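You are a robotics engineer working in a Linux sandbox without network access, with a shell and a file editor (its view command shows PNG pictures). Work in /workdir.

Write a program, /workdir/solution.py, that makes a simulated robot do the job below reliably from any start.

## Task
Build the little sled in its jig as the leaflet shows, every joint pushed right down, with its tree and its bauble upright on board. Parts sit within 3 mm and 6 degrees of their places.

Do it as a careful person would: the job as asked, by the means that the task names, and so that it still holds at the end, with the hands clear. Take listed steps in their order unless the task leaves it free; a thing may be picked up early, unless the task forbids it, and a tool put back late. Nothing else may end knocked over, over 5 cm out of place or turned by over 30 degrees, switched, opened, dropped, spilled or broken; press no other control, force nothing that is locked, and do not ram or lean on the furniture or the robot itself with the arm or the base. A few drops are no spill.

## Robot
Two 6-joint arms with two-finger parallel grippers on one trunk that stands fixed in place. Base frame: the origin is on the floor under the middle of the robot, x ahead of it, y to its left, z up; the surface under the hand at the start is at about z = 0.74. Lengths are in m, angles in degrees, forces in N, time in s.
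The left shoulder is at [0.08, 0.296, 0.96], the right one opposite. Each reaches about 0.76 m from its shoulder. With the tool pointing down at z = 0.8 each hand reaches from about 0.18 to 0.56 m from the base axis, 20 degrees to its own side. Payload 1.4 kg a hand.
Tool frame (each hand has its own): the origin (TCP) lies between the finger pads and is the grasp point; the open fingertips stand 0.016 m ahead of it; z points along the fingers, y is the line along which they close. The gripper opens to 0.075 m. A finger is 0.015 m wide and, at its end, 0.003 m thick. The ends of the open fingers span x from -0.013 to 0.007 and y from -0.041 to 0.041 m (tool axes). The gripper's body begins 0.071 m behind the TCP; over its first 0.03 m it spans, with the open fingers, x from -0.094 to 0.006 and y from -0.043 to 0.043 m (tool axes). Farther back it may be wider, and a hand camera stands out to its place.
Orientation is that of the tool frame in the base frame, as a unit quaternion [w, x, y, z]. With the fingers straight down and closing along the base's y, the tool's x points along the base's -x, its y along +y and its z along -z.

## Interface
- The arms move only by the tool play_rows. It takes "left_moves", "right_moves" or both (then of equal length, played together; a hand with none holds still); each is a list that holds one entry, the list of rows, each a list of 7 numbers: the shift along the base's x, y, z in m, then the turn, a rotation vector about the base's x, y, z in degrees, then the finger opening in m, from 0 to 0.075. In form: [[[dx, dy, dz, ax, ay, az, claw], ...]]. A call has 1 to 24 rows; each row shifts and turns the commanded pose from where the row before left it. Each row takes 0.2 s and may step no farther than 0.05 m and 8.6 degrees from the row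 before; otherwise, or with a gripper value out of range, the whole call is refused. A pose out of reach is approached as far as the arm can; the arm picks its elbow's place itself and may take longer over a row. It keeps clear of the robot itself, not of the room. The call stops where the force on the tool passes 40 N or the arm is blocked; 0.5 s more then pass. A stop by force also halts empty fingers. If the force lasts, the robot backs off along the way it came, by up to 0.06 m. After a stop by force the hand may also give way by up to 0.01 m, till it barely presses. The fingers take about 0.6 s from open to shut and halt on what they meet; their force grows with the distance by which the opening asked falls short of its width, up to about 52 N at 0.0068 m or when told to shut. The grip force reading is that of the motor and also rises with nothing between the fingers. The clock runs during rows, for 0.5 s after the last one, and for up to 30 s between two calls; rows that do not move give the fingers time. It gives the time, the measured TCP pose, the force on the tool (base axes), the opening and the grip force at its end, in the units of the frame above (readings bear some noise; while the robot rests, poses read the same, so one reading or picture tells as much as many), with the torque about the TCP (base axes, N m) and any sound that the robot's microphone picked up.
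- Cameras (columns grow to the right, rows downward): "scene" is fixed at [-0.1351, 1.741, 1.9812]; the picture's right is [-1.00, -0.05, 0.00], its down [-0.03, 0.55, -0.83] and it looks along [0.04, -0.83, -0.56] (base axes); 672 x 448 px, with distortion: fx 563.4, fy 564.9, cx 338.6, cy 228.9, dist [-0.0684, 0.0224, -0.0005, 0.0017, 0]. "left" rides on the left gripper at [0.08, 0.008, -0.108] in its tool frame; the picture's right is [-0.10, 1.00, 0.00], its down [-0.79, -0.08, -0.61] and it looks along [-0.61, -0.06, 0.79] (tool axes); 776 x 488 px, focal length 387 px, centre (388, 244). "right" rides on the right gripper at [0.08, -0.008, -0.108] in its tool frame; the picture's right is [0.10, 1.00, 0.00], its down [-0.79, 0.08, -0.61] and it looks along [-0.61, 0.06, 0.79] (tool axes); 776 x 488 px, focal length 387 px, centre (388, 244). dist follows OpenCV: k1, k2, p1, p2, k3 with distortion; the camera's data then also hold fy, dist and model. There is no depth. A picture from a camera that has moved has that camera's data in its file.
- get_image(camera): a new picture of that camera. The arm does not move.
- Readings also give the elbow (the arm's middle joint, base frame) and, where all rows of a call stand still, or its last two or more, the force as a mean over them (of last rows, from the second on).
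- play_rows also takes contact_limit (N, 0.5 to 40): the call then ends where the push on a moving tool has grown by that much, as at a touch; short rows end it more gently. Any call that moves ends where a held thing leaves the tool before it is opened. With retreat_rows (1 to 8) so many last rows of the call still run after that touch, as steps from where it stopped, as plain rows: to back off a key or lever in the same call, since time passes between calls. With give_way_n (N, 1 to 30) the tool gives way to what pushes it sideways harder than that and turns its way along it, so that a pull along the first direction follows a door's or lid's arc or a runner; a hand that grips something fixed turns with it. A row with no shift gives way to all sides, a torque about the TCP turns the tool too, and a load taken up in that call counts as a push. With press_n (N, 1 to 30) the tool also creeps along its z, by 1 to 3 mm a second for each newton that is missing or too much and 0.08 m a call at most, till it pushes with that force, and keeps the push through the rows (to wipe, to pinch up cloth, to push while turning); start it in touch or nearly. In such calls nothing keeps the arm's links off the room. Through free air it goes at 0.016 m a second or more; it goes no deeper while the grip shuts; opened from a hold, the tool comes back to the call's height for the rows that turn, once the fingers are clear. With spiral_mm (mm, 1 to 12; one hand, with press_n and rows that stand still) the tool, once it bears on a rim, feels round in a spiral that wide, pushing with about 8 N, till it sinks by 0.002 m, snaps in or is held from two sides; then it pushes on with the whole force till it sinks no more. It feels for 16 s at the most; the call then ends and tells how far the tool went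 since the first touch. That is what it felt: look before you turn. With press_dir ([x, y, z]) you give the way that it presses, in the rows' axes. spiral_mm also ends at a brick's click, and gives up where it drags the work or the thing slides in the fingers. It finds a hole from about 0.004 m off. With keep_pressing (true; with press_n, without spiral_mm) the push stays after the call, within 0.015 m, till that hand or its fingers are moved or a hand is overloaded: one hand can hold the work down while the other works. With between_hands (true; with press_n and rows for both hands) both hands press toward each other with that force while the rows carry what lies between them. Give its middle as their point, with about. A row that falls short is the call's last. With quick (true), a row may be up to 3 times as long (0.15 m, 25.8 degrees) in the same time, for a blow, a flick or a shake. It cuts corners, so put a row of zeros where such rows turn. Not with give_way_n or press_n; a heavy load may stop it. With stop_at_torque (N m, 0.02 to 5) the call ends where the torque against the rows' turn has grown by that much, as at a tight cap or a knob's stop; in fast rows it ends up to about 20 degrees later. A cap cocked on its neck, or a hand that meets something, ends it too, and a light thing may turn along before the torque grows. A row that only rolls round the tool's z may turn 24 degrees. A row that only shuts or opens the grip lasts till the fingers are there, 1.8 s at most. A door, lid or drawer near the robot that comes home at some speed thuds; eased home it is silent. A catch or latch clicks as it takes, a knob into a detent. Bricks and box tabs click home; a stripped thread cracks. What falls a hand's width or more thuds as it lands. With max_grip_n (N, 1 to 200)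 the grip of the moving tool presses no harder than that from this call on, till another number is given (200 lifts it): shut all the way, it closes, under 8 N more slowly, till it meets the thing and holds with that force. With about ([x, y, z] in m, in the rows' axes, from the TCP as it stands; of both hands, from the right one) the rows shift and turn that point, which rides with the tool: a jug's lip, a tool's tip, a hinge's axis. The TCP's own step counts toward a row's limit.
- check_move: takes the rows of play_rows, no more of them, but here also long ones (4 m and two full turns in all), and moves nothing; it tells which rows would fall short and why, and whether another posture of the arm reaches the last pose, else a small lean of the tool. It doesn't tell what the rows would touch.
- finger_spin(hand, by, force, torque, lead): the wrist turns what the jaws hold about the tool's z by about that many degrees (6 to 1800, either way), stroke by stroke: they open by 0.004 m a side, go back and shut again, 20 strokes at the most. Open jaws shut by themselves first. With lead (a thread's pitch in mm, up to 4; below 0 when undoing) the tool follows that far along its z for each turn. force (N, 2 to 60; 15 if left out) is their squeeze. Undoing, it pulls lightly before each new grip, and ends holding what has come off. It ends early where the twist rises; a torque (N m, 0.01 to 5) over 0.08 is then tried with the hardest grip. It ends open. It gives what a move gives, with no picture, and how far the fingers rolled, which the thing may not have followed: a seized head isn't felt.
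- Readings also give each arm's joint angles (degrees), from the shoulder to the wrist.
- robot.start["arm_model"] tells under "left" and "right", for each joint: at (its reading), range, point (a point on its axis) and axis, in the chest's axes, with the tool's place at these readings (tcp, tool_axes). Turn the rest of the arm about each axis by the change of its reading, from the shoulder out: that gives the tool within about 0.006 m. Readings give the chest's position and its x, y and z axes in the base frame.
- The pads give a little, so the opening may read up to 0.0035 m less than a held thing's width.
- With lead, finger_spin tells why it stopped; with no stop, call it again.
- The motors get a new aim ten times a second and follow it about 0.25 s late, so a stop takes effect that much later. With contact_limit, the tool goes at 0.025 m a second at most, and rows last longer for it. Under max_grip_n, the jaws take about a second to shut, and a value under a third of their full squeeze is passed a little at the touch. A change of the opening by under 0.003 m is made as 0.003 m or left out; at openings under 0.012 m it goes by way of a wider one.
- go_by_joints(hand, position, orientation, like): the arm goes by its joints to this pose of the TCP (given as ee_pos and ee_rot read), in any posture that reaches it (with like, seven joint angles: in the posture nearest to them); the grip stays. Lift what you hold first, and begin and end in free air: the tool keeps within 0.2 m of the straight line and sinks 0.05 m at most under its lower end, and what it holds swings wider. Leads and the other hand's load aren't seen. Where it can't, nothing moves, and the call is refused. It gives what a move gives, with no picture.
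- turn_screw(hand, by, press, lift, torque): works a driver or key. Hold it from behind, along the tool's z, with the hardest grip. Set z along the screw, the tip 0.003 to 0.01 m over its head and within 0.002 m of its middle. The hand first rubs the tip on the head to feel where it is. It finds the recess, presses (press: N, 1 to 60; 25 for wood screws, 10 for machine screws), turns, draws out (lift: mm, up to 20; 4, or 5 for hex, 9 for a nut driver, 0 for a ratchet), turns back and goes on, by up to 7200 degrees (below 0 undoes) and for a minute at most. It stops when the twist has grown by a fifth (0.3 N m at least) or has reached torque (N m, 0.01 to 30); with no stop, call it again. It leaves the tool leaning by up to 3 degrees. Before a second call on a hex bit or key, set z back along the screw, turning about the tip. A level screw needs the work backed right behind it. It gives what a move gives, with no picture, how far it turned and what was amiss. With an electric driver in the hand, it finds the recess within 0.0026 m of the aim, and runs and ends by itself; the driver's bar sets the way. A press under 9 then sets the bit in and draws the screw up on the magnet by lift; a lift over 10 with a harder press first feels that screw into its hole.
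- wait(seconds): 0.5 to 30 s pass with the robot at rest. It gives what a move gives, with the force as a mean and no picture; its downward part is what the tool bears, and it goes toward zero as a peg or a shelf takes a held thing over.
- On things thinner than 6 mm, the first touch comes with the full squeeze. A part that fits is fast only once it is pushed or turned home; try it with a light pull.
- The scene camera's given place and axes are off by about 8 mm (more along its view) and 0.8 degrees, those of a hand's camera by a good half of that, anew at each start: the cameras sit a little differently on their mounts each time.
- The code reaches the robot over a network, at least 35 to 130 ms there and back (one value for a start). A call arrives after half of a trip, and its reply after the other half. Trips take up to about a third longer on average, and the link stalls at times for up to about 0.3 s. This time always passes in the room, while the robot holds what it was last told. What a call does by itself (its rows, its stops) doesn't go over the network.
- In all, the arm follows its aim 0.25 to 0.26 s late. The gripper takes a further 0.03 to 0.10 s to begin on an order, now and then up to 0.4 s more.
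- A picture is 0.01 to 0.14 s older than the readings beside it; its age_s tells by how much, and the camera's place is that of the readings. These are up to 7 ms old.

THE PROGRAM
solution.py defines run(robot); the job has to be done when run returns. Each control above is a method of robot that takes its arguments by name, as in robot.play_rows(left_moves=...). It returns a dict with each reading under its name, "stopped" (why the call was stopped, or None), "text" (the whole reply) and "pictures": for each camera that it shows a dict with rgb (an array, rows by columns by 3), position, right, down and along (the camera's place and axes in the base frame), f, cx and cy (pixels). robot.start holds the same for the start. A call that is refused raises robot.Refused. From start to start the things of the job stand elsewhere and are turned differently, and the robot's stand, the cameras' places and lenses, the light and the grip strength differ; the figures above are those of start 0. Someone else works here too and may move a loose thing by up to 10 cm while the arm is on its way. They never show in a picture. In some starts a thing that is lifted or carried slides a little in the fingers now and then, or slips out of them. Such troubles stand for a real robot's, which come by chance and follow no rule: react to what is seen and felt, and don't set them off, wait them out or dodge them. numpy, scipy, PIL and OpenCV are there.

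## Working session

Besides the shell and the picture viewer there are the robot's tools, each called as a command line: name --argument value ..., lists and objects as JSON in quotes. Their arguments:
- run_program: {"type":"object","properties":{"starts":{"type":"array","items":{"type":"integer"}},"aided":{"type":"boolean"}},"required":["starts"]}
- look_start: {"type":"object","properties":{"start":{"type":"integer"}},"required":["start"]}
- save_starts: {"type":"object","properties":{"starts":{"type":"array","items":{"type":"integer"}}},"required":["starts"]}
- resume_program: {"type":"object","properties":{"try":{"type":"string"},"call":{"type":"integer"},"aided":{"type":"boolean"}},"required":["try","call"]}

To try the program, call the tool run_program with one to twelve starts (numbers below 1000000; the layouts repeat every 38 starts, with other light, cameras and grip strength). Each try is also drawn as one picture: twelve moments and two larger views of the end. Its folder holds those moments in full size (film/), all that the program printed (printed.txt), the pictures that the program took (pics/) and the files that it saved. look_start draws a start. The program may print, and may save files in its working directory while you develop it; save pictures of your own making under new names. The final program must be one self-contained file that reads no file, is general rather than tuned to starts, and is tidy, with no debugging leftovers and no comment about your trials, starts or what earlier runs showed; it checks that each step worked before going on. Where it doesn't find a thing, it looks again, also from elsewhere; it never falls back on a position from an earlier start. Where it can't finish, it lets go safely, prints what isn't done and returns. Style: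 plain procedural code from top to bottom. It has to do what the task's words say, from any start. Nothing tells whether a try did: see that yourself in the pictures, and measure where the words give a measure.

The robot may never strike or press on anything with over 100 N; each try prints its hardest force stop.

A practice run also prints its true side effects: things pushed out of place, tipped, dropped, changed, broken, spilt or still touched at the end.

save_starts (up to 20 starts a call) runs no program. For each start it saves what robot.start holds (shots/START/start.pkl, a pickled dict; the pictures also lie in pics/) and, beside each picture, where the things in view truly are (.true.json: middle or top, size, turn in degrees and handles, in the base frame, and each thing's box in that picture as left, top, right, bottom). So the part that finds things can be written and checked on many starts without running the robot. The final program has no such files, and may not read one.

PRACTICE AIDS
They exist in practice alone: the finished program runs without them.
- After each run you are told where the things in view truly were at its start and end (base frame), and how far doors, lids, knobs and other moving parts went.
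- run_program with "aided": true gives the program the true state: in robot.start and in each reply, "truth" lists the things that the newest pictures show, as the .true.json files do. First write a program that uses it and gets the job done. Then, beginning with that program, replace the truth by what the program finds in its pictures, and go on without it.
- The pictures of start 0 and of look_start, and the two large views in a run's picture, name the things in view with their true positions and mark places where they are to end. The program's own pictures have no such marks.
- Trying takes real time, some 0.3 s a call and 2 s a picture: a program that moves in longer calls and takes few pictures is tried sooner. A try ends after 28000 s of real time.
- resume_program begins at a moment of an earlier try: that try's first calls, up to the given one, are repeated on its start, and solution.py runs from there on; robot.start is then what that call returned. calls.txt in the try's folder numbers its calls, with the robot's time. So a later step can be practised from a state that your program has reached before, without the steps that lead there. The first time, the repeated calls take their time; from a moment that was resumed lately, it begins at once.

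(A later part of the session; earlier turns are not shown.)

```bash
cd /workdir; cat src/p5_grasps.py; cat src/p9_job.py
```

```text
# ---------------------------------------------------------------- choosing grasps
# A pinch is a point of a part, the axis along which the fingers close on it, the width there and a cost.

X, Y = np.eye(3)[:2]
PINCHES = {
    "runner": [((POST, 0, 34), Y, 8, 0), ((-POST, 0, 34), Y, 8, 2), ((-POST, 0, 43), X, 26, 3),
               ((BACK_POST - 18.5, 0, 43), X, 62.2, 4)],
    "bearer": [((0, 0, 15), X, 8, 0), ((0, 0, 27), Y, 8, 2)],
    "wide slat": [((0, 0, 3), Y, 32, 0)],
    "narrow slat": [((0, 0, 3), Y, 20, 0)],
    "backrest": [((0, 0, 64), X, 8, 0), ((0, 35, 55), X, 8, 2), ((0, -35, 55), X, 8, 2)],
    "tow bar": [((0, 0, 0), turn(y=a) @ X, 13.2, 0) for a in (0, -15, 15)],
    "tree": [((0, 0, 28), Y, 28, 0)],
    "bauble": [((0, 0, 0), Y, 45, 0)],
}
# These hold well enough to carry a part, but not to push it home.
WEAK_PINCHES = {
    "bearer": [((0, y, 15), X, 8, 2) for y in (-24, 24)] + [((0, y, 11), UP, 22, 2) for y in (-21, 21)]
    + [((x, y, 30), Y, 8, 3 + abs(y) / 20) for x in (-3, 3) for y in (-PEG, 0, PEG)],
    "wide slat": [((x, 0, 3), Y, 32, 2) for x in (-30, 30)],
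    "narrow slat": [((x, 0, 3), Y, 20, 2) for x in (-30, 30)],
    "tow bar": [((0, y, 0), turn(y=a) @ X, 13.2, 1 + abs(y) / 24)
                for y in (-24, 0, 24) for a in (0, -18, 18, -33, 33, 45)]
    + [((0, y, 8), Y, 12, 4) for y in (-52, 52)] + [((0, y, 0), X, 15.8, 3) for y in (-52, 52)],
}
# How far (mm) the fingertips may reach beyond a pinch, and at what cost.
BITES = ((10, 0), (6, 0.4), (2, 1.2), (0, 3))
FLIP = turn(z=180)
SPINS = [turn(z=a) for a in range(0, 360, 10)]
SYMMETRIES = {
    "runner": [turn()], "backrest": [turn()], "bearer": [turn(), FLIP], "tree": SPINS, "bauble": SPINS,
    "wide slat": [turn(), turn(x=180)], "narrow slat": [turn(), FLIP, turn(x=180), turn(y=180)],
    "tow bar": [turn(y=a) @ R for a in (0, 90, 180, 270) for R in (turn(), FLIP)],
}
# How a part can rest on the table: the height of its origin, its turn and the cost of leaving it so.
RESTS = {
    "runner": [(4, turn(x=90), 0), (4, turn(x=-90), 0), (0, turn(), 3)],
    "bearer": [(0, turn(), 0), (4, turn(y=90), 1), (4, turn(y=-90), 1)],
    "wide slat": [(0, turn(), 0)], "narrow slat": [(0, turn(), 0)], "tow bar": [(7.9, turn(), 0)],
    "backrest": [(4, turn(y=90), 0), (4, turn(y=-90), 0), (0, turn(), 4)],
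    "tree": [(18.1, turn(y=101.5), 0), (0, turn(), 12)],
    "bauble": [(BALL, turn(), 12)],
}
CLAW_ROOM, HOVER, MOVE_COST = 0.012, 0.045, 8


def batches(poses):
    return np.array_split(poses, len(poses) // 600 + 1)


def fits_around(kind, grasps, width):
    """At which of the grasps only the fingers' pads touch the part."""
    balls = moved_balls(grasps, gripper_balls(width + 2 * MM))
    distance = distance_to(SHAPES[kind], np.eye(4), balls[..., :3].reshape(-1, 3), 0.04)
    return (distance.reshape(balls.shape[:2]) > balls[..., 3]).all(1)


def grasps_of(kind):
    """All grasps of a kind of part: the grip's poses in the part's frame, the widths, the costs, and which are weak."""
    if "grasps" not in SHAPES[kind]:
        poses, facts = [], []
        for weak, pinches in enumerate((PINCHES[kind], WEAK_PINCHES.get(kind, ()))):
            choices = product(pinches, range(0, 360, 5), (1, -1), BITES)
            for (point, axis, width, cost), angle, side, (beyond, shallow) in choices:
                ahead = turn(*axis * angle) @ np.cross(axis, X if axis[1] else Y)
                R = np.c_[np.cross(side * axis, ahead), side * axis, ahead]
                poses.append(pose(np.array(point) * MM + ahead * (beyond - 16) * MM, R))
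                facts.append((width * MM, cost + shallow, weak))
        poses, facts, fits = np.array(poses), np.array(facts), np.zeros(len(poses), bool)
        for width in set(facts[:, 0]):
            k = facts[:, 0] == width
            fits[k] = np.concatenate([fits_around(kind, some, width) for some in batches(poses[k])])
        SHAPES[kind]["grasps"] = poses[fits], *facts[fits].T
    return SHAPES[kind]["grasps"]


def twins(kind, T):
    """The poses in which a part looks just as it does at T."""
    middle = pose(UP * 3 * MM * ("slat" in kind))
    if SYMMETRIES[kind] is SPINS and abs(T[2, 2]) < 0.97:
        T = T @ pose(R=turn(z=heading(T[2, :2])))
    return np.array([T @ middle @ pose(R=R) @ inv(middle) for R in SYMMETRIES[kind]])


def nearest_twin(kind, T, other):
    poses = twins(kind, T)
    return poses[np.argmax(np.einsum("nij,ij->n", poses[:, :3, :3], other[:3, :3]))]


def way_out(G):
    """The direction in which open fingers leave a grasp: upward, square to their closing axis."""
    return unit(UP - G[..., :3, 1] * G[..., 2:3, 1])


def finger_room(grips, width, obstacles):
    """How much room fingers, opened for a width, have at each of the grips and on their way out of it.
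    Where they close along a slope, the lower one may scoop along the table."""
    balls = moved_balls(grips, gripper_balls(width))
    room, out = (balls[..., 2] - balls[..., 3]).min(-1) + MM, np.c_[way_out(grips), np.zeros(len(grips))]
    balls = moved_balls(grips, gripper_balls(min(width + CLAW_ROOM, OPEN)))
    for lift in (0, 0.012, 0.028) if obstacles else ():
        left = room > MM
        room[left] = np.minimum(room[left], clearance(balls[left] + out[left, None] * lift, obstacles, False))
    return room


def posture_costs(hand, grips):
    """The cost of working at each of the grips: it grows near the joints' limits and with the arm's stretch."""
    q, margin = rough_joints(hand, grips)
    margin = np.minimum(margin, rough_joints(hand, grips + pose(UP * 0.025) - pose())[1])
    return np.where(margin > 2.5, 8 / margin.clip(1) + ((-36 - q[:, 2]).clip(0) / 10) ** 2, np.inf)


def grasp_costs(kind, choices, obstacles):
    """For each hand and grasp of a part at any of the choices (pose, cost): the cost, infinite where it
    won't do, and the part's pose."""
    grasps, widths = grasps_of(kind)[:2]
    places = np.concatenate([twins(kind, T) for T, _ in choices])
    G = places[:, None] @ grasps
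    slope = np.degrees(np.arcsin(abs(G[..., 2, 1]).clip(0, 1)))
    lean = np.degrees(np.arccos((-G[..., 2, 2]).clip(-1, 1)))
    costs = np.full((2, *lean.shape), np.inf)
    k = (slope < (50 if kind == "tow bar" else 20)) & (lean < 85)
    for h, hand in enumerate(HANDS):
        costs[h][k] = posture_costs(hand, G[k]) + (lean[k] / 32) ** 2 + (slope[k] / 15) ** 2
    for width in set(widths):
        k = np.isfinite(costs).any(0) & (widths == width)
        room = np.concatenate([finger_room(some, width, obstacles) for some in batches(G[k])])
        costs[:, k] += np.where(room > MM, 2 * MM / room.clip(MM), np.inf)
    costs += np.repeat([cost for _, cost in choices], len(SYMMETRIES[kind]))[:, None]
    return costs.min(1).ravel(), places[costs.argmin(1).ravel()]


def tipped(name):
    """A part's pose and, for a standing plate, those to which leaning fingers may tip it as they shut, with costs."""
    kind, T = THINGS[name]["kind"], THINGS[name]["T"]
    standing = kind in ("bearer", "backrest") and T[2, 2] >= 0.95 and T[2, 3] <= 0.01
    most = 0 if not standing else 10 if T[2, 3] > 2 * MM else 15
    return [(T @ pose(R=turn(y=a)), 0.35 * abs(a)) for a in range(-most, most + 1, 5)]


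def resting_places(name):
    """Poses in which the part could be left to take a new grasp, with costs: on free stretches of the table,
    and for the bauble, which would roll there, in its rack."""
    kind, others = THINGS[name]["kind"], [n for n in THINGS if n != name]
    spots = free_spots(others, norm(np.subtract(*bounds_of(SHAPES[kind]))) / 2 + 0.025)
    rests = [(pose((*spot[:2], height * MM), turn(z=yaw) @ R) @ pose(-middle_of(kind) * (R.T @ UP == 0)), cost)
             for spot in spots for height, R, cost in RESTS[kind]
             for yaw in range(0, 360, 360 if kind == "bauble" else 20)]
    outlines = np.array([apply(T, SHAPES[kind]["point"][::12]) * (1, 1, 0) for T, _ in rests])
    rooms = table_room(outlines.reshape(-1, 3), others).reshape(len(rests), -1).min(1) if rests else ()
    rests = [(T, cost + 0.02 / room) for (T, cost), room in zip(rests, rooms) if room > 0.015]
    if kind == "bauble" and "ornament rack" in THINGS:
        rests += [(pose(seats_of(kind)[0, :3, 3], turn(z=yaw) @ turn(y=tilt)), 0)
                  for tilt in (0, 20, 40, 60, 80) for yaw in range(0, 360, 20 if tilt else 360)]
    return rests


def middle_of(kind):
    return np.mean(bounds_of(SHAPES[kind]), 0)


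def grasp_cost(name, without=None):
    """The cost of the easiest grasp of a part as it lies."""
    kind, others = THINGS[name]["kind"], [n for n in THINGS if n not in (name, without)]
    return (grasp_costs(kind, tipped(name), others)[0] + np.tile(grasps_of(kind)[2], 2)).min()


def cheapest_way(start, table, stay, end, base):
    """The cheapest way over one or two rests, from the costs of each grasp at the start, at each rest and at the end.
    Returns its cost and the numbers of its rests."""
    onward = (table + end).min(1) + stay
    last = np.argsort(onward)[:30]
    links = [(table + (table[r] + base)).min(1) + onward[r] + stay for r in last]
    totals = (table + (start + base)).min(1) + np.array([onward, *links])
    i, first = np.unravel_index(totals.argmin(), totals.shape)
    return totals[i, first], [first, last[i - 1]] if i else [first]


def plan_move(name, goals, dislike, final=None):
    """The next move toward one of the goals (pose, cost): hand, grasp, the part's pose before and after, and
    whether that is the goal. Unless final says which, the part is first set down elsewhere if that serves better."""
    kind, others = THINGS[name]["kind"], [n for n in THINGS if n != name]
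    grasps, widths, base, weak = grasps_of(kind)
    base = np.tile(base, 2) + dislike
    (start, start_place), (end, end_place) = (grasp_costs(kind, choices, others) for choices in (tipped(name), goals))
    end += base + 30 * np.tile(weak, 2)
    best = int(np.argmin(start + end))
    total, place, direct = np.inf if final is False else (start + end)[best], end_place[best], True
    rests = resting_places(name) if total > start.min() + end.min() + MOVE_COST + 2 and not final else []
    table, checked = np.array([grasp_costs(kind, [(T, 0)], ())[0] for T, _ in rests]), {}
    for _ in range(40 if rests else 0):
        cost, way = cheapest_way(start, table, np.array([cost for _, cost in rests]) + MOVE_COST, end, base)
        if cost < total and way[0] in checked and way[-1] in checked:
            best = int(np.argmin(start + base + table[way[0]]))
            total, place, direct = cost, checked[way[0]][best], False
        if cost >= total:
            break
        for r in set(way) - set(checked):
            table[r], checked[r] = grasp_costs(kind, [(rests[r][0], 0)], others)
    if not np.isfinite(total):
        return None
    g, origin = best % len(grasps), nearest_twin(kind, THINGS[name]["T"], start_place[best])
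    return {"hand": HANDS[best // len(grasps)], "grasp": grasps[g], "width": widths[g], "from": origin,
            "lean": inv(origin) @ start_place[best], "to": place, "final": direct, "cost": total}

# ---------------------------------------------------------------- the job

STEPS = [("runner", at(0, -GAUGE, 8)), ("runner", at(0, GAUGE, 8)),
         ("bearer", at(POST, 0, 38)), ("bearer", at(-POST, 0, 38)),
         ("wide slat", at(0, 0, 60)), ("narrow slat", at(0, -PEG, 60)), ("narrow slat", at(0, PEG, 60)),
         ("backrest", at(BACK_POST, 0, 38)), ("tow bar", at(FORK, 0, 64)), ("tree", at(TREE_HOLE, 0, 56)),
         ("bauble", at(BAUBLE_HOLE, 0, 86))]
CARRIED_BY = {"bearer": ("runner", Y * GAUGE), "backrest": ("runner", Y * GAUGE), "tow bar": ("runner", Y * GAUGE),
              "wide slat": ("bearer", X * POST), "narrow slat": ("bearer", X * POST),
              "tree": ("wide slat", X * 10), "bauble": ("wide slat", X * 10)}


def drift_of(kind, place):
    """How the joints for a part stand off their drawn places, as a level move of the world."""
    if kind not in CARRIED_BY:
        return at(-2.5)
    carrier, half = CARRIED_BY[kind]
    joints, moved = place[:3, 3] + UP * 0.01 + np.array([half, -half]) * MM, []
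    for joint in joints:
        name = min((n for n in STATE["built"] if THINGS[n]["kind"] == carrier),
                   key=lambda n: norm(STATE["built"][n][:3, 3] - joint))
        drawn = nearest_twin(carrier, STATE["built"][name], THINGS[name]["T"])
        moved.append(apply(THINGS[name]["T"] @ inv(drawn), joint))
    R = turn(z=np.clip(heading(moved[0] - moved[1]) - heading(half), -0.7, 0.7))
    first_bearer = kind == "bearer" and len(STATE["built"]) == 2
    return pose((np.mean(moved, 0) - R @ joints.mean(0)) * (1, 1, 0) - X * 2.3 * MM * first_bearer, R)


def drawn_place(name):
    return nearest_twin(THINGS[name]["kind"], STATE["built"][name], THINGS[name]["T"])


def shun(kind, move, dislike):
    """Adds a cost to the grasps that are like one that failed."""
    grasps, failed = grasps_of(kind)[0], twins(kind, at()) @ move["grasp"]
    like = ((grasps[:, :3, 2] @ failed[:, :3, 2].T > 0.97) & (grasps[:, :3, 1] @ failed[:, :3, 1].T > 0.9)
            & (cdist(grasps[:, :3, 3], failed[:, :3, 3]) < 0.015)).any(1)
    dislike.reshape(2, -1)[HANDS.index(move["hand"])] += 5 * like


def goals_for(kind, place):
    """The poses, with their costs, in which a part may be brought to its place: the backrest also aslant,
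    with its joints over their place."""
    slants = (-5, -10, -15, -20) if kind == "backrest" else ()
    return [(place, 0)] + [(place @ at(z=10) @ pose(R=turn(y=a)) @ at(z=-10), 3.5 - 0.35 * a) for a in slants]


def make_way(name):
    """Moves a loose part that keeps the fingers from this one. Returns whether there was one to move."""
    loose = [n for n in THINGS if THINGS[n]["kind"] in PARTS and n != name and n not in STATE["built"]]
    loose.sort(key=lambda n: norm(THINGS[n]["T"][:3, 3] - THINGS[name]["T"][:3, 3]))
    return any(grasp_cost(name, n) < grasp_cost(name) - 1 and move_aside(n) for n in loose[:3])


def move_aside(name):
    return bring(name, THINGS[name]["kind"], dict(STEPS)[THINGS[name]["kind"]], aside=True)


def bring(name, kind, place, aside=False):
    """Brings a part into its place, or only aside, whatever happens to it on the way. Returns whether it got there."""
    dislike, match = np.zeros(2 * len(grasps_of(kind)[0])), MATCH[kind]
    if name not in THINGS:
        search(name, kind, place[:3, 3])
    for _ in range(9):
        astray = name in THINGS and norm(THINGS[name]["T"][:3, 3] - place[:3, 3]) > 5 * MM
        if kind == "bauble" and astray and search(name, kind, THINGS[name]["T"][:3, 3]):
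            note("cap", mm(twist_of(THINGS[name]["T"])))
            if THINGS[name]["T"][2, 2] > np.cos(np.radians(5)) and THINGS[name]["T"][2, 3] < 0.05:
                THINGS[name]["T"] = pose(THINGS[name]["T"][:3, 3])
        move = name in THINGS and plan_move(name, goals_for(kind, place), dislike, False if aside else None)
        note(name, "plan", move and (move["hand"], move["final"], "%.1f" % move["cost"], "%.0f" % (move["width"] / MM)), move and mm(twist_of(move["to"] @ move["grasp"] @ pose(R=DOWNWARD))))
        if not move and name in THINGS and not aside and make_way(name):
            continue
        if not move:
            return False
        hand, goal_now = move["hand"], lambda: (drift_of(kind, place) if move["final"] else at()) @ move["to"]
        trouble = grasp(name, move, match) or lift(hand) or put(name, move, goal_now)
        if trouble == "not in":
            note("TROUBLE", trouble)
            trouble = put(name, move, goal_now)
        if not trouble and (aside or move["final"]):
            STATE["built"].update({} if aside else {name: place})
            return True
        if trouble: note("TROUBLE", trouble)
        if trouble and ARMS[hand]["holds"] and holding(hand):
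            shun(kind, move, dislike)
            set_aside(hand, name, move["from"])
        if ARMS[hand]["holds"] and holding(hand):
            return False
        if ARMS[hand]["holds"] or trouble in ("moved", "missed"):
            last = place_of(name) if ARMS[hand]["holds"] else move["from"]
            ARMS[hand]["holds"] = None
            if search(name, kind, apply(last, middle_of(kind))):
                match -= 0.1 * alike(kind, THINGS[name]["T"], move["from"], 3 * MM)
            note("SEARCH", name in THINGS and mm(gap(last, THINGS[name]["T"])))
        if trouble in ("no way", "blocked", "missed"):
            shun(kind, move, dislike)
    return False


def inspect():
    """Measures the sled. Returns the built parts that are not seen in their places, and those that don't sit right."""
    shares, gone, amiss = observe(HANDS, UP * 0.05, {}, WIDE[1:]), [], []
    if "bauble" in STATE["built"]:
        find_cap(STATE["latest"], 30)
        shares["bauble"] = colour_score(SHAPES["bauble"], THINGS["bauble"]["T"][None], STATE["latest"], 100)[0]
    for name in STATE["built"]:
        kind, T, drawn = THINGS[name]["kind"], THINGS[name]["T"], drawn_place(name)
        offset, half = gap(drawn, T), CARRIED_BY.get(kind, (None, X * 80))[1]
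        height = offset[2] / MM + abs(turn(*offset[3:]) @ half)[2] * (kind != "bauble")
        astray = norm(apply(T, middle_of(kind)) - apply(drawn, middle_of(kind))) / MM * (kind != "bauble")
        slant = np.degrees(np.arccos(min(T[:3, 2] @ drawn[:3, 2], 1))) * (kind != "tow bar")
        if kind == "bearer" and "wide slat" in STATE["built"]:
            continue
        if shares[name] < MATCH[kind] - 0.15:
            gone.append(name)
        elif height > (1.4 if kind == "tow bar" else 2.1) or astray > 2.4 or slant > (3.7 if kind == "bauble" else 4.5):
            amiss.append(name)
    note("sled", *["%s%s(%s|%.1f)" % (n[0], n[-1], " ".join("%.1f" % x for x in mm(gap(drawn_place(n), THINGS[n]["T"]))), shares[n]) for n in STATE["built"]])
    note_truth()
    if gone or amiss: note("FAULT", gone, amiss)
    return gone, amiss


def look_over_sled():
    """Puts the hands where they see the sled from either side."""
    for hand, side in zip(HANDS, (-35, 35)):
        other, middle = other_than(hand), UP * 0.05
        busy = arm_balls(other, posture_for(other, parking_pose(other)) if hand == HANDS[0] else None)
        bearing = heading(middle - apply(STATE["base"], SHOULDERS[hand])) + side / 2
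        set_fingers(hand, CLAW_ROOM)
        any(travel(hand, T, hand == HANDS[0]) for T in islice(viewpoints(hand, middle, bearing, 42, busy), 3))


def press_again(name):
    """Takes hold of a built part where it is and drives it home."""
    place = STATE["built"].pop(name)
    move = not (name == "backrest" and poke_home(name, place)) and plan_move(name, [(place, 0)], 0, True)
    note(name, "again", move and (move["hand"], "%.1f" % move["cost"]))
    if move and not grasp(name, move, 0):
        grip = ARMS[move["hand"]]["T"]
        seat(move["hand"], watch(move["hand"], place[:3, 3], [grip, shifted(grip, UP * HOVER)]), name, move["to"])
    STATE["built"][name] = place


def came_off(name):
    """Looks for a built part that is not seen in its place. Returns whether it lies somewhere else."""
    drawn, thing, place = drawn_place(name), THINGS.pop(name), STATE["built"].pop(name)
    kind, views = thing["kind"], [study(view) for view in STATE["latest"]]
    if not enter(name, kind, guess_among(name, kind, views, drawn[None], 4 * MM, 1, spread(3, 3, 4, 5), spread(3, 3))):
        search(name, kind, place[:3, 3])
    away = not alike(kind, THINGS.setdefault(name, thing)["T"], drawn, 0.015)
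    STATE["built"].update({} if away else {name: place})
    return away


def mend(closely):
    """Checks the sled and puts right what is wrong with it. Returns the parts that stay wrong."""
    if not closely and not any(inspect()):
        return []
    for tries_left in range(2 + 2 * closely, -1, -1):
        look_over_sled()
        gone, amiss = inspect()
        keep("sled %d %d" % (len(STATE["built"]), tries_left))
        if not gone + amiss or not tries_left:
            return gone + amiss
        kinds = {THINGS[name]["kind"]: name for name in STATE["built"]}
        carriers = [CARRIED_BY[kind][0] for kind in kinds if kind in CARRIED_BY]
        name = (gone + amiss)[0]
        kind, place = THINGS[name]["kind"], STATE["built"][name]
        if name in gone and kind not in carriers and came_off(name) or kind == "bauble":
            STATE["built"].pop(name, None)
            if not bring(name, kind, place):
                return [name]
        elif kind in carriers and kind != "wide slat":
            press_again(kinds.get("wide slat", kinds["bearer"]))
        else:
            press_again(name)


def hemmed_in():
    """The parts that the growing sled would put out of reach."""
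    in_order = [name for kind in PARTS for name in names_of(kind)]
    steps = [(name, place) for name, (_, place) in zip(in_order, STEPS) if name in THINGS]
    before, names = {name: (THINGS[name]["T"], grasp_cost(name)) for name, _ in steps}, []
    for name, place in steps:
        names += [name] * bool(grasp_cost(name) > before[name][1] + MOVE_COST)
        THINGS[name]["T"] = place
    for name, (T, _) in before.items():
        THINGS[name]["T"] = T
    return names


def perched():
    """Whether the bauble lies neither on the table nor in its rack, so that it may roll off."""
    centre = THINGS["bauble"]["T"][:3, 3] if "bauble" in THINGS else np.zeros(3)
    return centre[2] > (BALL + 5) * MM and (norm(seats_of("bauble")[:, :3, 3] - centre) > 8 * MM).all()


def build():
    """Goes through the leaflet's steps as far as it can. Returns the fitted parts that don't sit right."""
    for name in dict.fromkeys(["bauble"] * int(perched()) + hemmed_in()) if not STATE["built"] else ():
        move_aside(name)
    wrong = []
    for number, (kind, place) in enumerate(STEPS):
        if number < len(STATE["built"]): continue
        left = [name for name in names_of(kind) if name not in STATE["built"]]
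        left.sort(key=lambda name: norm(THINGS[name]["T"][:3, 3] - place[:3, 3]) if name in THINGS else np.inf)
        if not bring(left[0], kind, place):
            break
        keep(left[0] + " end")
        wrong = mend(number == len(STEPS) - 1)
        if len(STATE["built"]) <= number:
            break
    return [name for name in wrong if name in STATE["built"]]


def clear_hands():
    for hand in HANDS:
        if ARMS[hand]["holds"]:
            glide(hand, shifted(ARMS[hand]["T"], -UP * 0.25), contact_limit=8)
            let_go(hand)
    for hand in HANDS:
        travel(hand, parking_pose(hand))


def run(robot):
    set_up(robot)
    try:
        undone = [f"{name} does not sit right" for name in build()] if survey() else ["the jig was not found"]
    except robot.Refused as refusal:
        undone = [f"a move was refused ({refusal})"]
    undone += [f"{name} is not fitted" for kind in PARTS for name in names_of(kind) if name not in STATE["built"]]
    clear_hands()
    print("Not done: " + "; ".join(undone) if undone else "The sled is built.")
```

```bash
cd /workdir; cat src/p8_hands.py
```

```text
# ---------------------------------------------------------------- watching the work

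STILL, LOOSE, IN_HAND = spread(0.7, 0.4, 0.3, 0.2), spread(5, 4, 1, 1.5), np.array([2 * MM, 0.4 * MM, 2 * MM, 1, 3, 1])
ON_SLED, IN_SLOT = spread(1.3, 0.8, 0.8), np.array([1.2 * MM, 0.3 * MM, 0.6 * MM, 2.5, 0.5, 0.2])


def reseat(name):
    """A built part is sought from its drawn place, slid along as last seen; a runner may lean in its slot."""
    thing, drawn = THINGS[name], drawn_place(name)
    aside = 3 * (thing["kind"] != "runner")
    thing["T"] = shifted(drawn, (gap(drawn, thing["T"])[:3] / MM).clip((-6, -aside, 0), (1, aside, 0)) * MM)
    thing["sd"] = ON_SLED if aside else IN_SLOT


def observe(hands, point, doubts={}, stages=NEAR, strained=None, reach=0.13):
    """Takes new pictures and fits the things around a point; those in doubts may be off by so much.
    A strained arm bends unseen by its motors, so its pose is taken from the pictures and nothing is learnt."""
    views = [look(hand) for hand in hands]
    for view in views:
        view["prior"] = view["prior"] + np.diag(spread(1.5, 0.4) ** 2) * (view["hand"] == strained)
    names = [name for name, thing in THINGS.items() if name != "leaflet" and
             (name in doubts or distance_to(thing["shape"], place_of(name), point[None], reach + 0.05)[0] < reach)]
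    for name in names:
        THINGS[name]["sd"] = doubts.get(name, FIXED if name == "jig" else STILL)
        if name in STATE["built"] and name not in doubts:
            reseat(name)
    result = fit(views, names, stages) if names else {}
    count = sum(n for name, (_, n) in result.items() if not THINGS[name]["hand"])
    if sum(share * n for name, (share, n) in result.items() if not THINGS[name]["hand"]) > 0.55 * count > 15:
        for view in views:
            if view["hand"] == strained:
                ARMS[strained]["T"] = view["T"]
            else:
                learn(view)
    STATE["latest"] = views
    return {name: share * count / (count + 3) for name, (share, count) in result.items()}


def set_fingers(hand, claw):
    """Opens or shuts empty fingers, after rising off whatever stands between or beside them."""
    T = ARMS[hand]["T"]
    sweep = np.concatenate([gripper_balls(width) for width in np.linspace(ARMS[hand]["width"], claw, 6)])
    if clearance(moved_balls(T, sweep)) < 8 * MM:
        glide(hand, lifted(hand, T, way_out(T), 0.035))
    play(hand, [], claw=claw, rest=1)


def watch(hand, point, poses):
    """Puts the other hand where it sees a point across this hand's line of sight, out of the way of its poses."""
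    other = other_than(hand)
    busy = np.concatenate([arm_balls(hand, posture_for(hand, T)) for T in poses])
    busy[:, 3] += 0.015 + 0.035 * (ARMS[hand]["holds"] is None or THINGS[ARMS[hand]["holds"]]["kind"] in STRADDLING)
    natural = heading(point - apply(STATE["base"], SHOULDERS[other]))
    bearing = natural + 0.6 * ((heading(poses[0][:, 1]) - natural + 90) % 180 - 90)
    camera = ARMS[other]["T"] @ ARMS[other]["camera"]
    seen = apply(inv(camera), point)
    if 0.2 < seen[2] < 0.42 and abs(seen[0]) < 0.45 * seen[2] and -0.5 < seen[1] / seen[2] < -0.12 \
            and abs(heading(point - camera[:3, 3]) - bearing) < 22 and ball_gap(arm_balls(other), busy) > ARM_GAP:
        return HANDS
    for T in islice(viewpoints(other, point, bearing, 33, busy), 3):
        if travel(other, T, False):
            return HANDS
    if ball_gap(arm_balls(other), busy) < ARM_GAP:
        travel(other, parking_pose(other), False)
    return (hand,)


def look_down(point, sides):
    """Views of the table around a point, from above and from so many degrees to the side."""
    views = []
    for side in sides:
        for hand in sorted(HANDS, key=lambda h: norm(apply(STATE["base"], SHOULDERS[h]) - point)):
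            other, bearing = other_than(hand), heading(point - apply(STATE["base"], SHOULDERS[hand])) + side
            parked = arm_balls(other, posture_for(other, parking_pose(other)))
            set_fingers(hand, CLAW_ROOM)
            if any(travel(hand, T) for T in islice(viewpoints(hand, point, bearing, 70 - abs(side) / 2, parked), 2)):
                observe([hand], point, {}, WIDE, reach=0.25)
                views.append(study(STATE["latest"][0]))
                break
    return views


def search(name, kind, point):
    """Looks for a part around a point, then all over the table; in the end a fair guess has to do.
    Returns whether it was found."""
    THINGS.pop(name, None)
    tour = [apply(STATE["base"], (x, y, TABLE)) for y, x in product((0.35, 0.05, -0.25, -0.52), (0.33, 0.58))]
    views, guess = [], best_of()
    for points, sides, reach in (([point], (-25, 30), 0.16), ([point], (-55,), 0.16), (tour, (0,), 2)):
        views += [view for there in points for view in look_down(there, sides)]
        spots = table_spots(views + STATE["views"], 0.005, 0.2 if reach < 1 else 0.08)
        spots = spots[norm(spots - point * (1, 1, 0)) < reach]
        for look_for in (guess_on_table, guess_askew)[:1 + (len(sides) == 1)]:
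            guess = best_of(guess, look_for(name, kind, views, spots)) if views and guess[0] < 1 else guess
        if guess[0] > 1:
            break
    return enter(name, kind, guess, FAIR)


# ---------------------------------------------------------------- taking and setting down

SQUEEZE = {"tree": 32, "bauble": 12}
MATCH = {"runner": 0.6, "bearer": 0.58, "wide slat": 0.75, "narrow slat": 0.72, "backrest": 0.68, "tow bar": 0.52,
         "tree": 0.38, "bauble": 0.3}


def lifted(hand, T, way, height):
    """T moved along a way by so much, or by as much as the arm can reach."""
    poses = np.array([shifted(T, way * h) for h in np.linspace(height, 0, 12)])
    return poses[np.argmax(rough_joints(hand, poses)[1] > 2)]


def holding(hand):
    """Whether something is between the fingers. Fingers that don't squeeze get time to shut."""
    arm = ARMS[hand]
    if arm["width"] > 0.5 * arm["pinch"] and arm["squeeze"] < 2:
        take_readings(STATE["robot"].wait(seconds=1))
    return arm["width"] > 0.5 * arm["pinch"]


def take_hold(hand, name):
    """Enters that the fingers have shut on a thing, which centres it between them."""
    arm, thing, pinch = ARMS[hand], THINGS[name], ARMS[hand]["grasp"]
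    miss = twist_of(inv(arm["T"]) @ thing["T"] @ pinch)
    thing.update(hand=hand, in_hand=twist(miss * (1, 0, 1, 0, 1, 0)) @ inv(pinch))
    arm["holds"] = name


def let_go(hand):
    """Takes the load off the arm, opens the fingers and draws them out. The bauble stays lightly pressed
    into its seat till it is free."""
    arm = ARMS[hand]
    if arm["holds"] != "bauble":
        relax(hand)
    if arm["holds"]:
        THINGS[arm["holds"]].update(T=place_of(arm["holds"]), hand=None)
    arm["holds"] = None
    play(hand, [], claw=arm["width"] + CLAW_ROOM, rest=4, max_grip_n=200)
    rise(hand, way_out(arm["T"]))


def grasp(name, move, match):
    """Shuts the fingers on a thing as planned, if its edges match so well there. Returns what went wrong, or None."""
    hand, thing = move["hand"], THINGS[name]
    arm, thing["T"] = ARMS[hand], move["from"]
    arm.update(grasp=move["grasp"], pinch=move["width"])
    pinch = move["lean"] @ move["grasp"]
    set_fingers(hand, move["width"] + CLAW_ROOM + 2 * abs(move["lean"][0, 2]) * bounds_of(thing["shape"])[1][2])
    scoop = max(-clearance(moved_balls(thing["T"] @ pinch, gripper_balls(arm["claw"])), ()), 0)
    grip = lambda out: lifted(hand, shifted(thing["T"] @ pinch, UP * scoop), way_out(thing["T"] @ pinch), out)
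    if not travel(hand, grip(HOVER)):
        return "no way"
    for doubt, stages, outs in ((LOOSE, WIDE, [0.02]), (LOOSE / 2, WIDE[1:], [0.02, 0.009, 0]), (LOOSE / 3, NEAR, [0])):
        share = observe([hand], thing["T"][:3, 3], {name: doubt}, stages)[name]
        note("pick", name, "%.2f" % share, mm(gap(move["from"], thing["T"])), mm(gap(grip(0), arm["T"])))
        if doubt is LOOSE and (share < match or not alike(thing["kind"], thing["T"], move["from"], 0.012)):
            return "moved"
        if any(settle(hand, grip(out), (1.8 if out else 1.1) * MM) for out in outs):
            break
    if miss_of(hand, grip(0)) > 4 * MM:
        let_go(hand)
        return "blocked"
    if scoop:
        bear(hand, arm["T"], arm["T"][:3, 3], [-2.5 * UP])
        play(hand, [], claw=0, rest=7, max_grip_n=7)
    play(hand, [], claw=0, rest=7, max_grip_n=SQUEEZE.get(thing["kind"], 200))
    note("width", arm["width"], arm["squeeze"], mm(gap(grip(0), arm["T"])))
    if not -max(6 * MM, 0.3 * move["width"]) < arm["width"] - move["width"] < 3 * MM:
        let_go(hand)
        return "missed"
    thing["T"] = thing["T"] @ move["lean"]
    take_hold(hand, name)
    return None


def rise(hand, way):
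    """Draws the hand out along a way, or else as its reach allows."""
    start = ARMS[hand]["T"]
    nudge(hand, lifted(hand, start, way, 0.007))
    glide(hand, lifted(hand, start, way, HOVER), stride=0.012)
    if ARMS[hand]["T"][2, 3] - start[2, 3] < 0.015:
        play(hand, [joint_frames(hand, raised(hand, start, HOVER))[-1]], stride=0.012)


def lift(hand):
    """Raises what the hand holds straight up. Returns what went wrong, if anything."""
    rise(hand, UP)
    return None if holding(hand) else "dropped"


def find_roll(name):
    """Finds by its square ends how far the held bar has rolled between the fingers."""
    thing, unrolled = THINGS[name], THINGS[name]["in_hand"]
    thing["sd"], views = IN_HAND * (1, 3, 1, 15, 1, 1), [dict(view) for view in STATE["latest"]]
    for _ in range(4):
        fit(views, [name], FINE)
    thing["in_hand"] = unrolled @ pose(R=turn(y=twist_of(inv(unrolled) @ thing["in_hand"])[4]))


def find_lean(upright):
    """Finds by its outline and its yarn whether the held tree has tipped onto one finger.
    Returns how well its edges match, and its pose in the hand."""
    thing, views, found = THINGS["tree"], STATE["latest"], []
    own = [{**study(view), "free": np.ones_like(view["free"])} for view in views if view["hand"] == thing["hand"]]
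    for lean, likely in ((0, 1), (-8, 0.8), (8, 0.8)):
        thing.update(in_hand=pose(R=turn(x=lean)) @ upright, sd=IN_HAND * (1, 1, 1, 3, 1, 1))
        share = fit([dict(view) for view in views], ["tree"], WIDE)["tree"][0]
        yarn = colour_score(thing["shape"], (own[0]["T"] @ thing["in_hand"])[None], own, 200)[0]
        found.append((likely * share * (yarn + 0.02), share, thing["in_hand"]))
    thing["sd"] = IN_HAND
    return best_of(*found)[1:]


def measure_in_hand(hands, name, point):
    """Finds how the held part sits in the fingers, even if it has slid. Returns whether it was made out."""
    thing, enough = THINGS[name], MATCH[THINGS[name]["kind"]]
    guess = thing["in_hand"]
    best = observe(hands, point, {name: IN_HAND}, WIDE)[name], thing["in_hand"]
    if name == "tree":
        best = find_lean(guess)
        note("lean", "%.2f" % best[0], mm(twist_of(best[1] @ inv(guess))))
        guess = pose(R=turn(x=twist_of(best[1] @ inv(guess))[3])) @ guess
    angles = (0,) if name == "bauble" else (0, -12, 12, -26, 26)
    for angle, x, z in product(angles, (0, -8, 8), (0, 8)) if best[0] < enough else ():
        thing["in_hand"] = at(x, 0, z) @ pose(R=turn(y=angle)) @ guess
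        share, count = fit([dict(view) for view in STATE["latest"]], [name], WIDE)[name]
        best = best_of(best, (share * count / (count + 3) - 0.1 * (name == "tree"), thing["in_hand"]))
    thing["in_hand"] = best[1]
    if name == "bauble":
        find_cap(STATE["latest"], 6)
        pitch = twist_of(thing["in_hand"] @ inv(guess))[4]  # along the line of sight, a small turn is only noise
        thing["in_hand"][:3, :3] = turn(y=-np.clip(pitch, -2.2, 1)) @ thing["in_hand"][:3, :3]
    if name == "tow bar":
        find_roll(name)
    note("held", name, "%.2f" % best[0], mm(twist_of(thing["in_hand"] @ inv(guess))))
    return best[0] > enough - 0.1


def touch_down(hand, grip, lowest):
    """Lowers the grip toward its goal in small steps, till something holds it up or it is at the lowest height."""
    heights = [np.inf] * 3
    for _ in range(20):
        heights.append(ARMS[hand]["T"][2, 3] - grip[2, 3])
        if heights[-1] < lowest + MM or heights[-4] - heights[-1] < 1.5 * MM \
                or nudge(hand, shifted(grip, UP * max(heights[-1] - 2.5 * MM, lowest))):
            break
    note("down", mm(gap(grip, ARMS[hand]["T"])), len(heights) - 4)


def bear(hand, grip, point, loads, rock=np.zeros(3)):
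    """Bears on a point with one load (N) after the other, while the grip stays as high over its goal as
    it is and rocks once about that point (by a rotation vector)."""
    offset, aims = UP * (ARMS[hand]["T"][2, 3] - grip[2, 3]), []
    for load, (x, y) in zip(loads, arc(0, 0, 1, 45, 360, len(loads) - 1) + [(0, 0)]):
        T = pose(point + offset, turn(*(rock * y + UP * 0.7 * norm(rock) * x))) @ pose(-point) @ grip
        aims.append(loaded_aim(hand, T, load, point + offset))
    return play(hand, aims, rest=1, stride=0.022)


# How a part goes in: the point that stands for its joints, the height (mm) at which they may first touch and
# that under which they have found their way, the force with which it feels for that, how it is rocked
# meanwhile, the most force that takes it home and what share of that may go sideways.
FITS = {"runner": (X * 30, 8, 5.5, 4, 0.6 * Y, 7, 0.1), "bearer": (UP * 10, 20, 18.5, 3, 1.0 * X, 26, 0.85),
        "backrest": (UP * 10, 20, 18.5, 3, 1.0 * X, 26, 0.45), "wide slat": (UP * 0, 10, 8.3, 3, 1.0 * Y, 26, 0.5),
        "narrow slat": (UP * 0, 10, 8.3, 3, 1.0 * Y, 22, 0.4), "tow bar": (UP * 0, 15, 11, 2, 1.2 * X, 18, 0.4),
        "tree": (UP * 0, 10, 8.8, 4, 1.5 * Y, 20, 0.2)}
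HOME, NOTCHED, STRADDLING, RAKE = 0.7, 8.6, ("bearer", "backrest"), {"tow bar": 0.65}


def joint_of(kind, T):
    return apply(T, FITS[kind][0] * MM)


def joint_offset(hands, name, place, tag=(), pushing=None):
    """Measures how far (mm) the joints of a part that is held, or else only pushed, stand from their place."""
    thing = THINGS[name]
    doubt, stages = (spread(1.5, 2.5), WIDE[1:]) if pushing else (IN_HAND / 3, NEAR)
    result = observe(hands, joint_of(thing["kind"], place), {name: doubt}, stages, pushing or thing["hand"])
    joint = (joint_of(thing["kind"], place_of(name)) - joint_of(thing["kind"], place)) / MM
    note("  ", *tag, joint, mm(gap(place, place_of(name)))[3:], *[mm(gap(drawn_place(n), THINGS[n]["T"]))[[0, 2, 3] if THINGS[n]["kind"] == "runner" else [0, 1, 2]] for n in STATE["built"]][-3:], "%.2f" % result[name], "ADRIFT" * ARMS[pushing or thing["hand"]]["adrift"], *([(apply(ARMS[pushing]["T"], (0.004, 0, 0.016)) - apply(thing["T"], UP * 0.08)) / MM] if pushing else []))
    return joint


def feel_in(hand, hands, name, goal):
    """Stirs and rocks the held part under a light push till it drops into its joints. Returns whether it did."""
    thing = THINGS[name]
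    found, feel, rock = FITS[thing["kind"]][2:5]
    side, force, last = np.zeros(2), 1.5, None
    for tries in range(14):
        joint = joint_offset(hands, name, goal, ("feel", np.r_[side, force]))
        if joint[2] < found or not holding(hand):
            break
        if tries:
            side = (side - (0.06 + 0.03 * force) * (2 * joint[:2] - last[:2])).clip(-1 - 0.25 * force, 1 + 0.25 * force)
            force = min(1.1 * force + 1, feel)
        stir, last = min(0.25 + 0.15 * tries, 1.5), joint
        loads = [np.r_[side + stir * np.array([y, x]), -force] for x, y in arc(0, 0, 1, 45, 360, 8) + [(0, 0)]]
        if bear(hand, goal @ inv(thing["in_hand"]), joint_of(thing["kind"], goal), loads, rock):
            break
    return joint[2] < found


def nestle(hand, grip, centre):
    """Stirs the held bauble into the middle of its hole; let go off the middle, it would roll in and lean."""
    stirs = np.array(arc(0, 0, 1, 0, 720, 17)) * np.linspace(2.2, 0.8, 17)[:, None]
    bear(hand, grip, centre, [-2 * UP, *[np.r_[side, -3] for side in stirs], -3 * UP, -2 * UP, -1.2 * UP])


def still_to_go(kind, place, y, height):
    """For a part that is y (mm) off its place: whether it can still slide across the runners, how far it stands
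    beside where it should, and how far its joints have yet to go. While it can slide it is to follow the runners'
    lean; after that, what they lean is what its joints lack."""
    if kind in STRADDLING and height > NOTCHED:
        return True, y - (apply(drift_of(kind, place), place[:3, 3]) - place[:3, 3])[1] / MM, height + abs(y)
    return False, y, height + abs(y) * (kind in STRADDLING)


def drive_home(hand, hands, name, place, ahead, short):
    """Pushes the held part down its joints till it is so much (mm) short of home, and so much ahead of its
    place while that is still free. A snug joint makes the sled lean and then binds, so a side force rights the
    sled as the push grows. The push on the tow bar is raked, or the sled would tip; the tree is pecked straight
    down, or it would tip in the fingers. Returns whether it got there."""
    thing, force, along, across, stalls, last, finished = THINGS[name], 2.0, 0, 0, 0, np.inf, short > 0
    kind, shove, loads = thing["kind"], 1, [np.zeros(3)]
    (most, sideways), point = FITS[kind][5:], joint_of(kind, place)
    for _ in range(40):
        x, y, height = joint_offset(hands, name, place, ("drive", loads[-1], len(loads)))
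        sliding, y, left = still_to_go(kind, place, y - 0.03 * loads[-1][1], height)
        stalls, last = (0 if last - left > 0.9 else stalls + 1), left
        home = height < short + HOME and (short > 0 or kind == "tree" or abs(y) < (0.9 if kind in STRADDLING else 1.3))
        if home and finished or force == most and stalls > 4 or not holding(hand):
            break
        if home:
            force, across, finished = min(1.3 * force + 3, most), across * force / min(1.3 * force + 3, most), True
        elif stalls and force < most:
            force, stalls = min(1.14 * force + 1.2, most), 1
        wish = (-ahead - x) / max(height - 10, 4) if height > 9 else 0.05 - 0.1 * x
        along = RAKE[kind] * min(force / 5, 1) if kind in RAKE else 0.35 * along + 0.65 * np.clip(wish, -0.3, 0.4)
        if sliding:
            across = np.clip(-y / max(height - 11, 3), -0.7, 0.7) * (1 if abs(y) > 1.1 else 0.4)
        else:
            limit = min(max(sideways, 0.7 * (kind in STRADDLING and height < 2)), 20 / force)
            across = np.clip(across - (0.1 if across * y < -0.3 or abs(y) < 1.5 else 0.2) * y, -limit, limit)
        loads = [force * np.array([along, across, -1])]
        if sliding and stalls and height < 10.8:
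            shove = -np.sign(y) if abs(y) > 1.6 else -shove
            loads = [np.array([0, shove * min(0.7 * force, 12), -0.5 * force])] * 2 + [loads[0] * (1, 0.3, 1)]
        if kind == "tree":
            loads = [np.r_[np.clip([-0.5 * x, -0.5 * y], -1, 1), -push] for push in [force] * 4 + [2]]
        if bear(hand, place @ inv(thing["in_hand"]), point, loads):
            break
    return left < short + 2.5 * HOME


def poke_home(name, place):
    """Rights the backrest and presses it home with shut fingertips on its arch, where a leaning hand gets though
    it can't pinch; on a leaning sled they press from the side that it leans to. Returns whether it got home."""
    thing, tip, others = THINGS[name], np.array([4, 0, 16]) * MM, [n for n in THINGS if n != name]
    thing["T"] = nearest_twin("backrest", thing["T"], place)
    _, y, height, roll = gap(place, thing["T"])[:4] / (MM, MM, MM, 1)
    aside = np.clip(16 * (y + 0.7 * roll), -25, 25) * (height < NOTCHED)
    spot = np.array([0, aside, 49.6 + 30.4 * np.sqrt(1 - (aside / 55) ** 2)]) * MM
    leans, yaws = np.array(list(product(range(0, 56, 5), range(-45, 46, 15)))).T
    hands_at = np.array([pose(R=turn(z=yaw) @ turn(y=-lean) @ DOWNWARD) @ pose(-tip) for lean, yaw in zip(leans, yaws)])
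    ends = [pose(apply(T, spot)) @ hands_at for T in (thing["T"], shifted(place, UP * 0.01))]
    room = np.min([clearance(moved_balls(grips, gripper_balls(0)), others) for grips in ends], 0)
    costs = np.array([sum(posture_costs(hand, grips) for grips in ends) + (leans / 25) ** 2 + 99 * (room < 0.012)
                      for hand in HANDS])
    h, k = np.unravel_index(costs.argmin(), costs.shape)
    hand, over = HANDS[h], lambda height: pose(apply(thing["T"], spot) + UP * height) @ hands_at[k]
    set_fingers(hand, 0)
    note(name, "poke", hand, leans[k], float(costs.min()), float(aside))
    if costs.min() > 50 or not travel(hand, over(0.03)):
        return False
    hands, arm = watch(hand, joint_of("backrest", place), [over(0), over(HOVER)]), ARMS[hand]
    for _ in range(3):
        observe(hands, joint_of("backrest", place), {name: spread(1.5, 2)}, WIDE[1:])
        settle(hand, over(2 * MM + 2.5 * wander(hand, over(0))))
    touch_down(hand, over(0), -2 * MM)
    side, force, stalls, last, finished = np.zeros(2), 4, 0, np.inf, False
    bear(hand, over(0), apply(thing["T"], spot), [-force * thing["T"][:3, 2]])
    for _ in range(45):
        _, y, height = joint_offset(hands, name, place, ("poke", np.r_[side, force]), hand)
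        top, touch = apply(thing["T"], spot), apply(arm["T"], tip)
        _, y, left = still_to_go("backrest", place, y, height)
        miss = np.array([(apply(place, spot) - top)[0] / MM, -y])
        stalls, last = (0 if last - left > 0.9 else stalls + 1), left
        home = height < HOME and abs(miss[0]) < 3 and abs(y) < 1
        if home and finished or force == 26 and stalls > 4 or norm((touch - top) * (1, 0.5, 1)) > 7 * MM:
            break
        if home:
            force, finished = min(1.3 * force + 3, 26), True
        elif stalls > (0 if abs(miss[0]) < 4 or force < 7 else 4) and force < 26:
            force, stalls = min(1.14 * force + 1.2, 26), 1
        limit = force * np.array([np.clip(0.1 * abs(miss[0]), 0.3, 0.5), 0.3])
        side = (0.8 * side + (0.06 + 0.012 * force) * miss.clip(-7, 7) * (1, 2)).clip(-limit, limit)
        point = np.r_[(touch + top)[:2] / 2 + miss.clip(-3, 3) * MM, touch[2]]
        load = np.r_[side, 0] - force * np.array([thing["T"][0, 2], aside / 70, 1])
        if bear(hand, pose(point) @ hands_at[k], point, [load]):
            break
    relax(hand)
    rise(hand, UP)
    observe(hands, joint_of("backrest", place), {name: spread(1.5, 2)}, WIDE[1:])
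    return home


def seat(hand, hands, name, place):
    """Drives the held part home and lets go. A backrest that has to be held aslant goes in till it is
    hooked into the runners' notches, and is then pressed home from above."""
    kind = THINGS[name]["kind"]
    aslant = kind == "backrest" and place[2, 2] < 0.999
    home = drive_home(hand, hands, name, place, 1.4 * (kind == "bearer" and len(STATE["built"]) == 2), 8.5 * aslant)
    keep(name + " in")
    leave(hand, hands, name)
    for _ in range(4 * (kind == "backrest" and (aslant or not home))):
        if poke_home(name, dict(STEPS)[kind]):
            break


def leave(hand, hands, name):
    seen = place_of(name)
    let_go(hand)
    THINGS[name]["T"] = seen
    observe(hands, apply(seen, middle_of(THINGS[name]["kind"])), {name: spread(2, 3)}, WIDE[1:])


def has_room(hand, T):
    """Whether the arm reaches T, and the fingers fit in there."""
    balls = moved_balls(T, gripper_balls(ARMS[hand]["width"]))
    return rough_joints(hand, T)[1] > -1 and clearance(balls) > -2 * MM


def put(name, move, goal_now):
    """Carries the held thing over its place, measures it there and sets it in. Returns what went wrong, if anything."""
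    hand, thing = move["hand"], THINGS[name]
    jointed = move["final"] and thing["kind"] in FITS
    entry, found = np.array(FITS[thing["kind"]][1:3] if jointed else (2, -np.inf)) * MM
    grip = lambda height: lifted(hand, goal_now() @ inv(thing["in_hand"]), UP, height)
    if not travel(hand, grip(entry + 0.025)):
        return "no way"
    point = apply(goal_now(), middle_of(thing["kind"]))
    hands = watch(hand, point, [grip(0), grip(HOVER)])
    if not holding(hand):
        return "dropped"
    if not (measure_in_hand(hands, name, point) and has_room(hand, grip(0))) and move["final"]:
        return "badly held"
    entry += MM + 2 * wander(hand, grip(0))
    for i in range(4):
        settle(hand, grip(entry), floor=grip(0)[2, 3] + found)
        share = observe(hands, point, {name: IN_HAND / (2 + i)})[name]
        miss = gap(shifted(goal_now(), UP * entry), place_of(name))
        note("over", name, "%.2f" % share, "miss", mm(miss))
        if not holding(hand):
            return "dropped"
        dipped_in = entry + miss[2] < found
        if norm(miss[:2]) < (2.5 if dipped_in else 0.7 + 0.2 * i) * MM * (1 if move["final"] else 4):
            break
    keep(name + " over")
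    touch_down(hand, grip(0), (FITS[thing["kind"]][2] - 1.5 if jointed else 0 if name == "bauble" else -2) * MM)
    if name == "bauble":
        nestle(hand, grip(0), point)
    if not jointed:
        leave(hand, hands, name)
    elif feel_in(hand, hands, name, goal_now()):
        seat(hand, hands, name, move["to"])
    else:
        relax(hand)
        return lift(hand) or "not in"
    return None


def set_aside(hand, name, origin):
    """Lays the held part on a free stretch of the table, or else back where it came from."""
    thing = THINGS[name]
    poses = [T for rest, cost in resting_places(name) if cost < 3 for T in twins(thing["kind"], rest)]
    poses = np.array(poses).reshape(-1, 4, 4)
    grips = poses @ inv(thing["in_hand"])
    worth = np.minimum(rough_joints(hand, grips)[1], 12) / 12 - grips[:, 2, 2]
    roomy = (poses[k] for k in np.argsort(-worth)[:60] if has_room(hand, grips[k]))
    for T in [*islice(roomy, 3), origin]:
        if holding(hand) and not put(name, {"hand": hand, "final": False}, lambda: T):
            break
```

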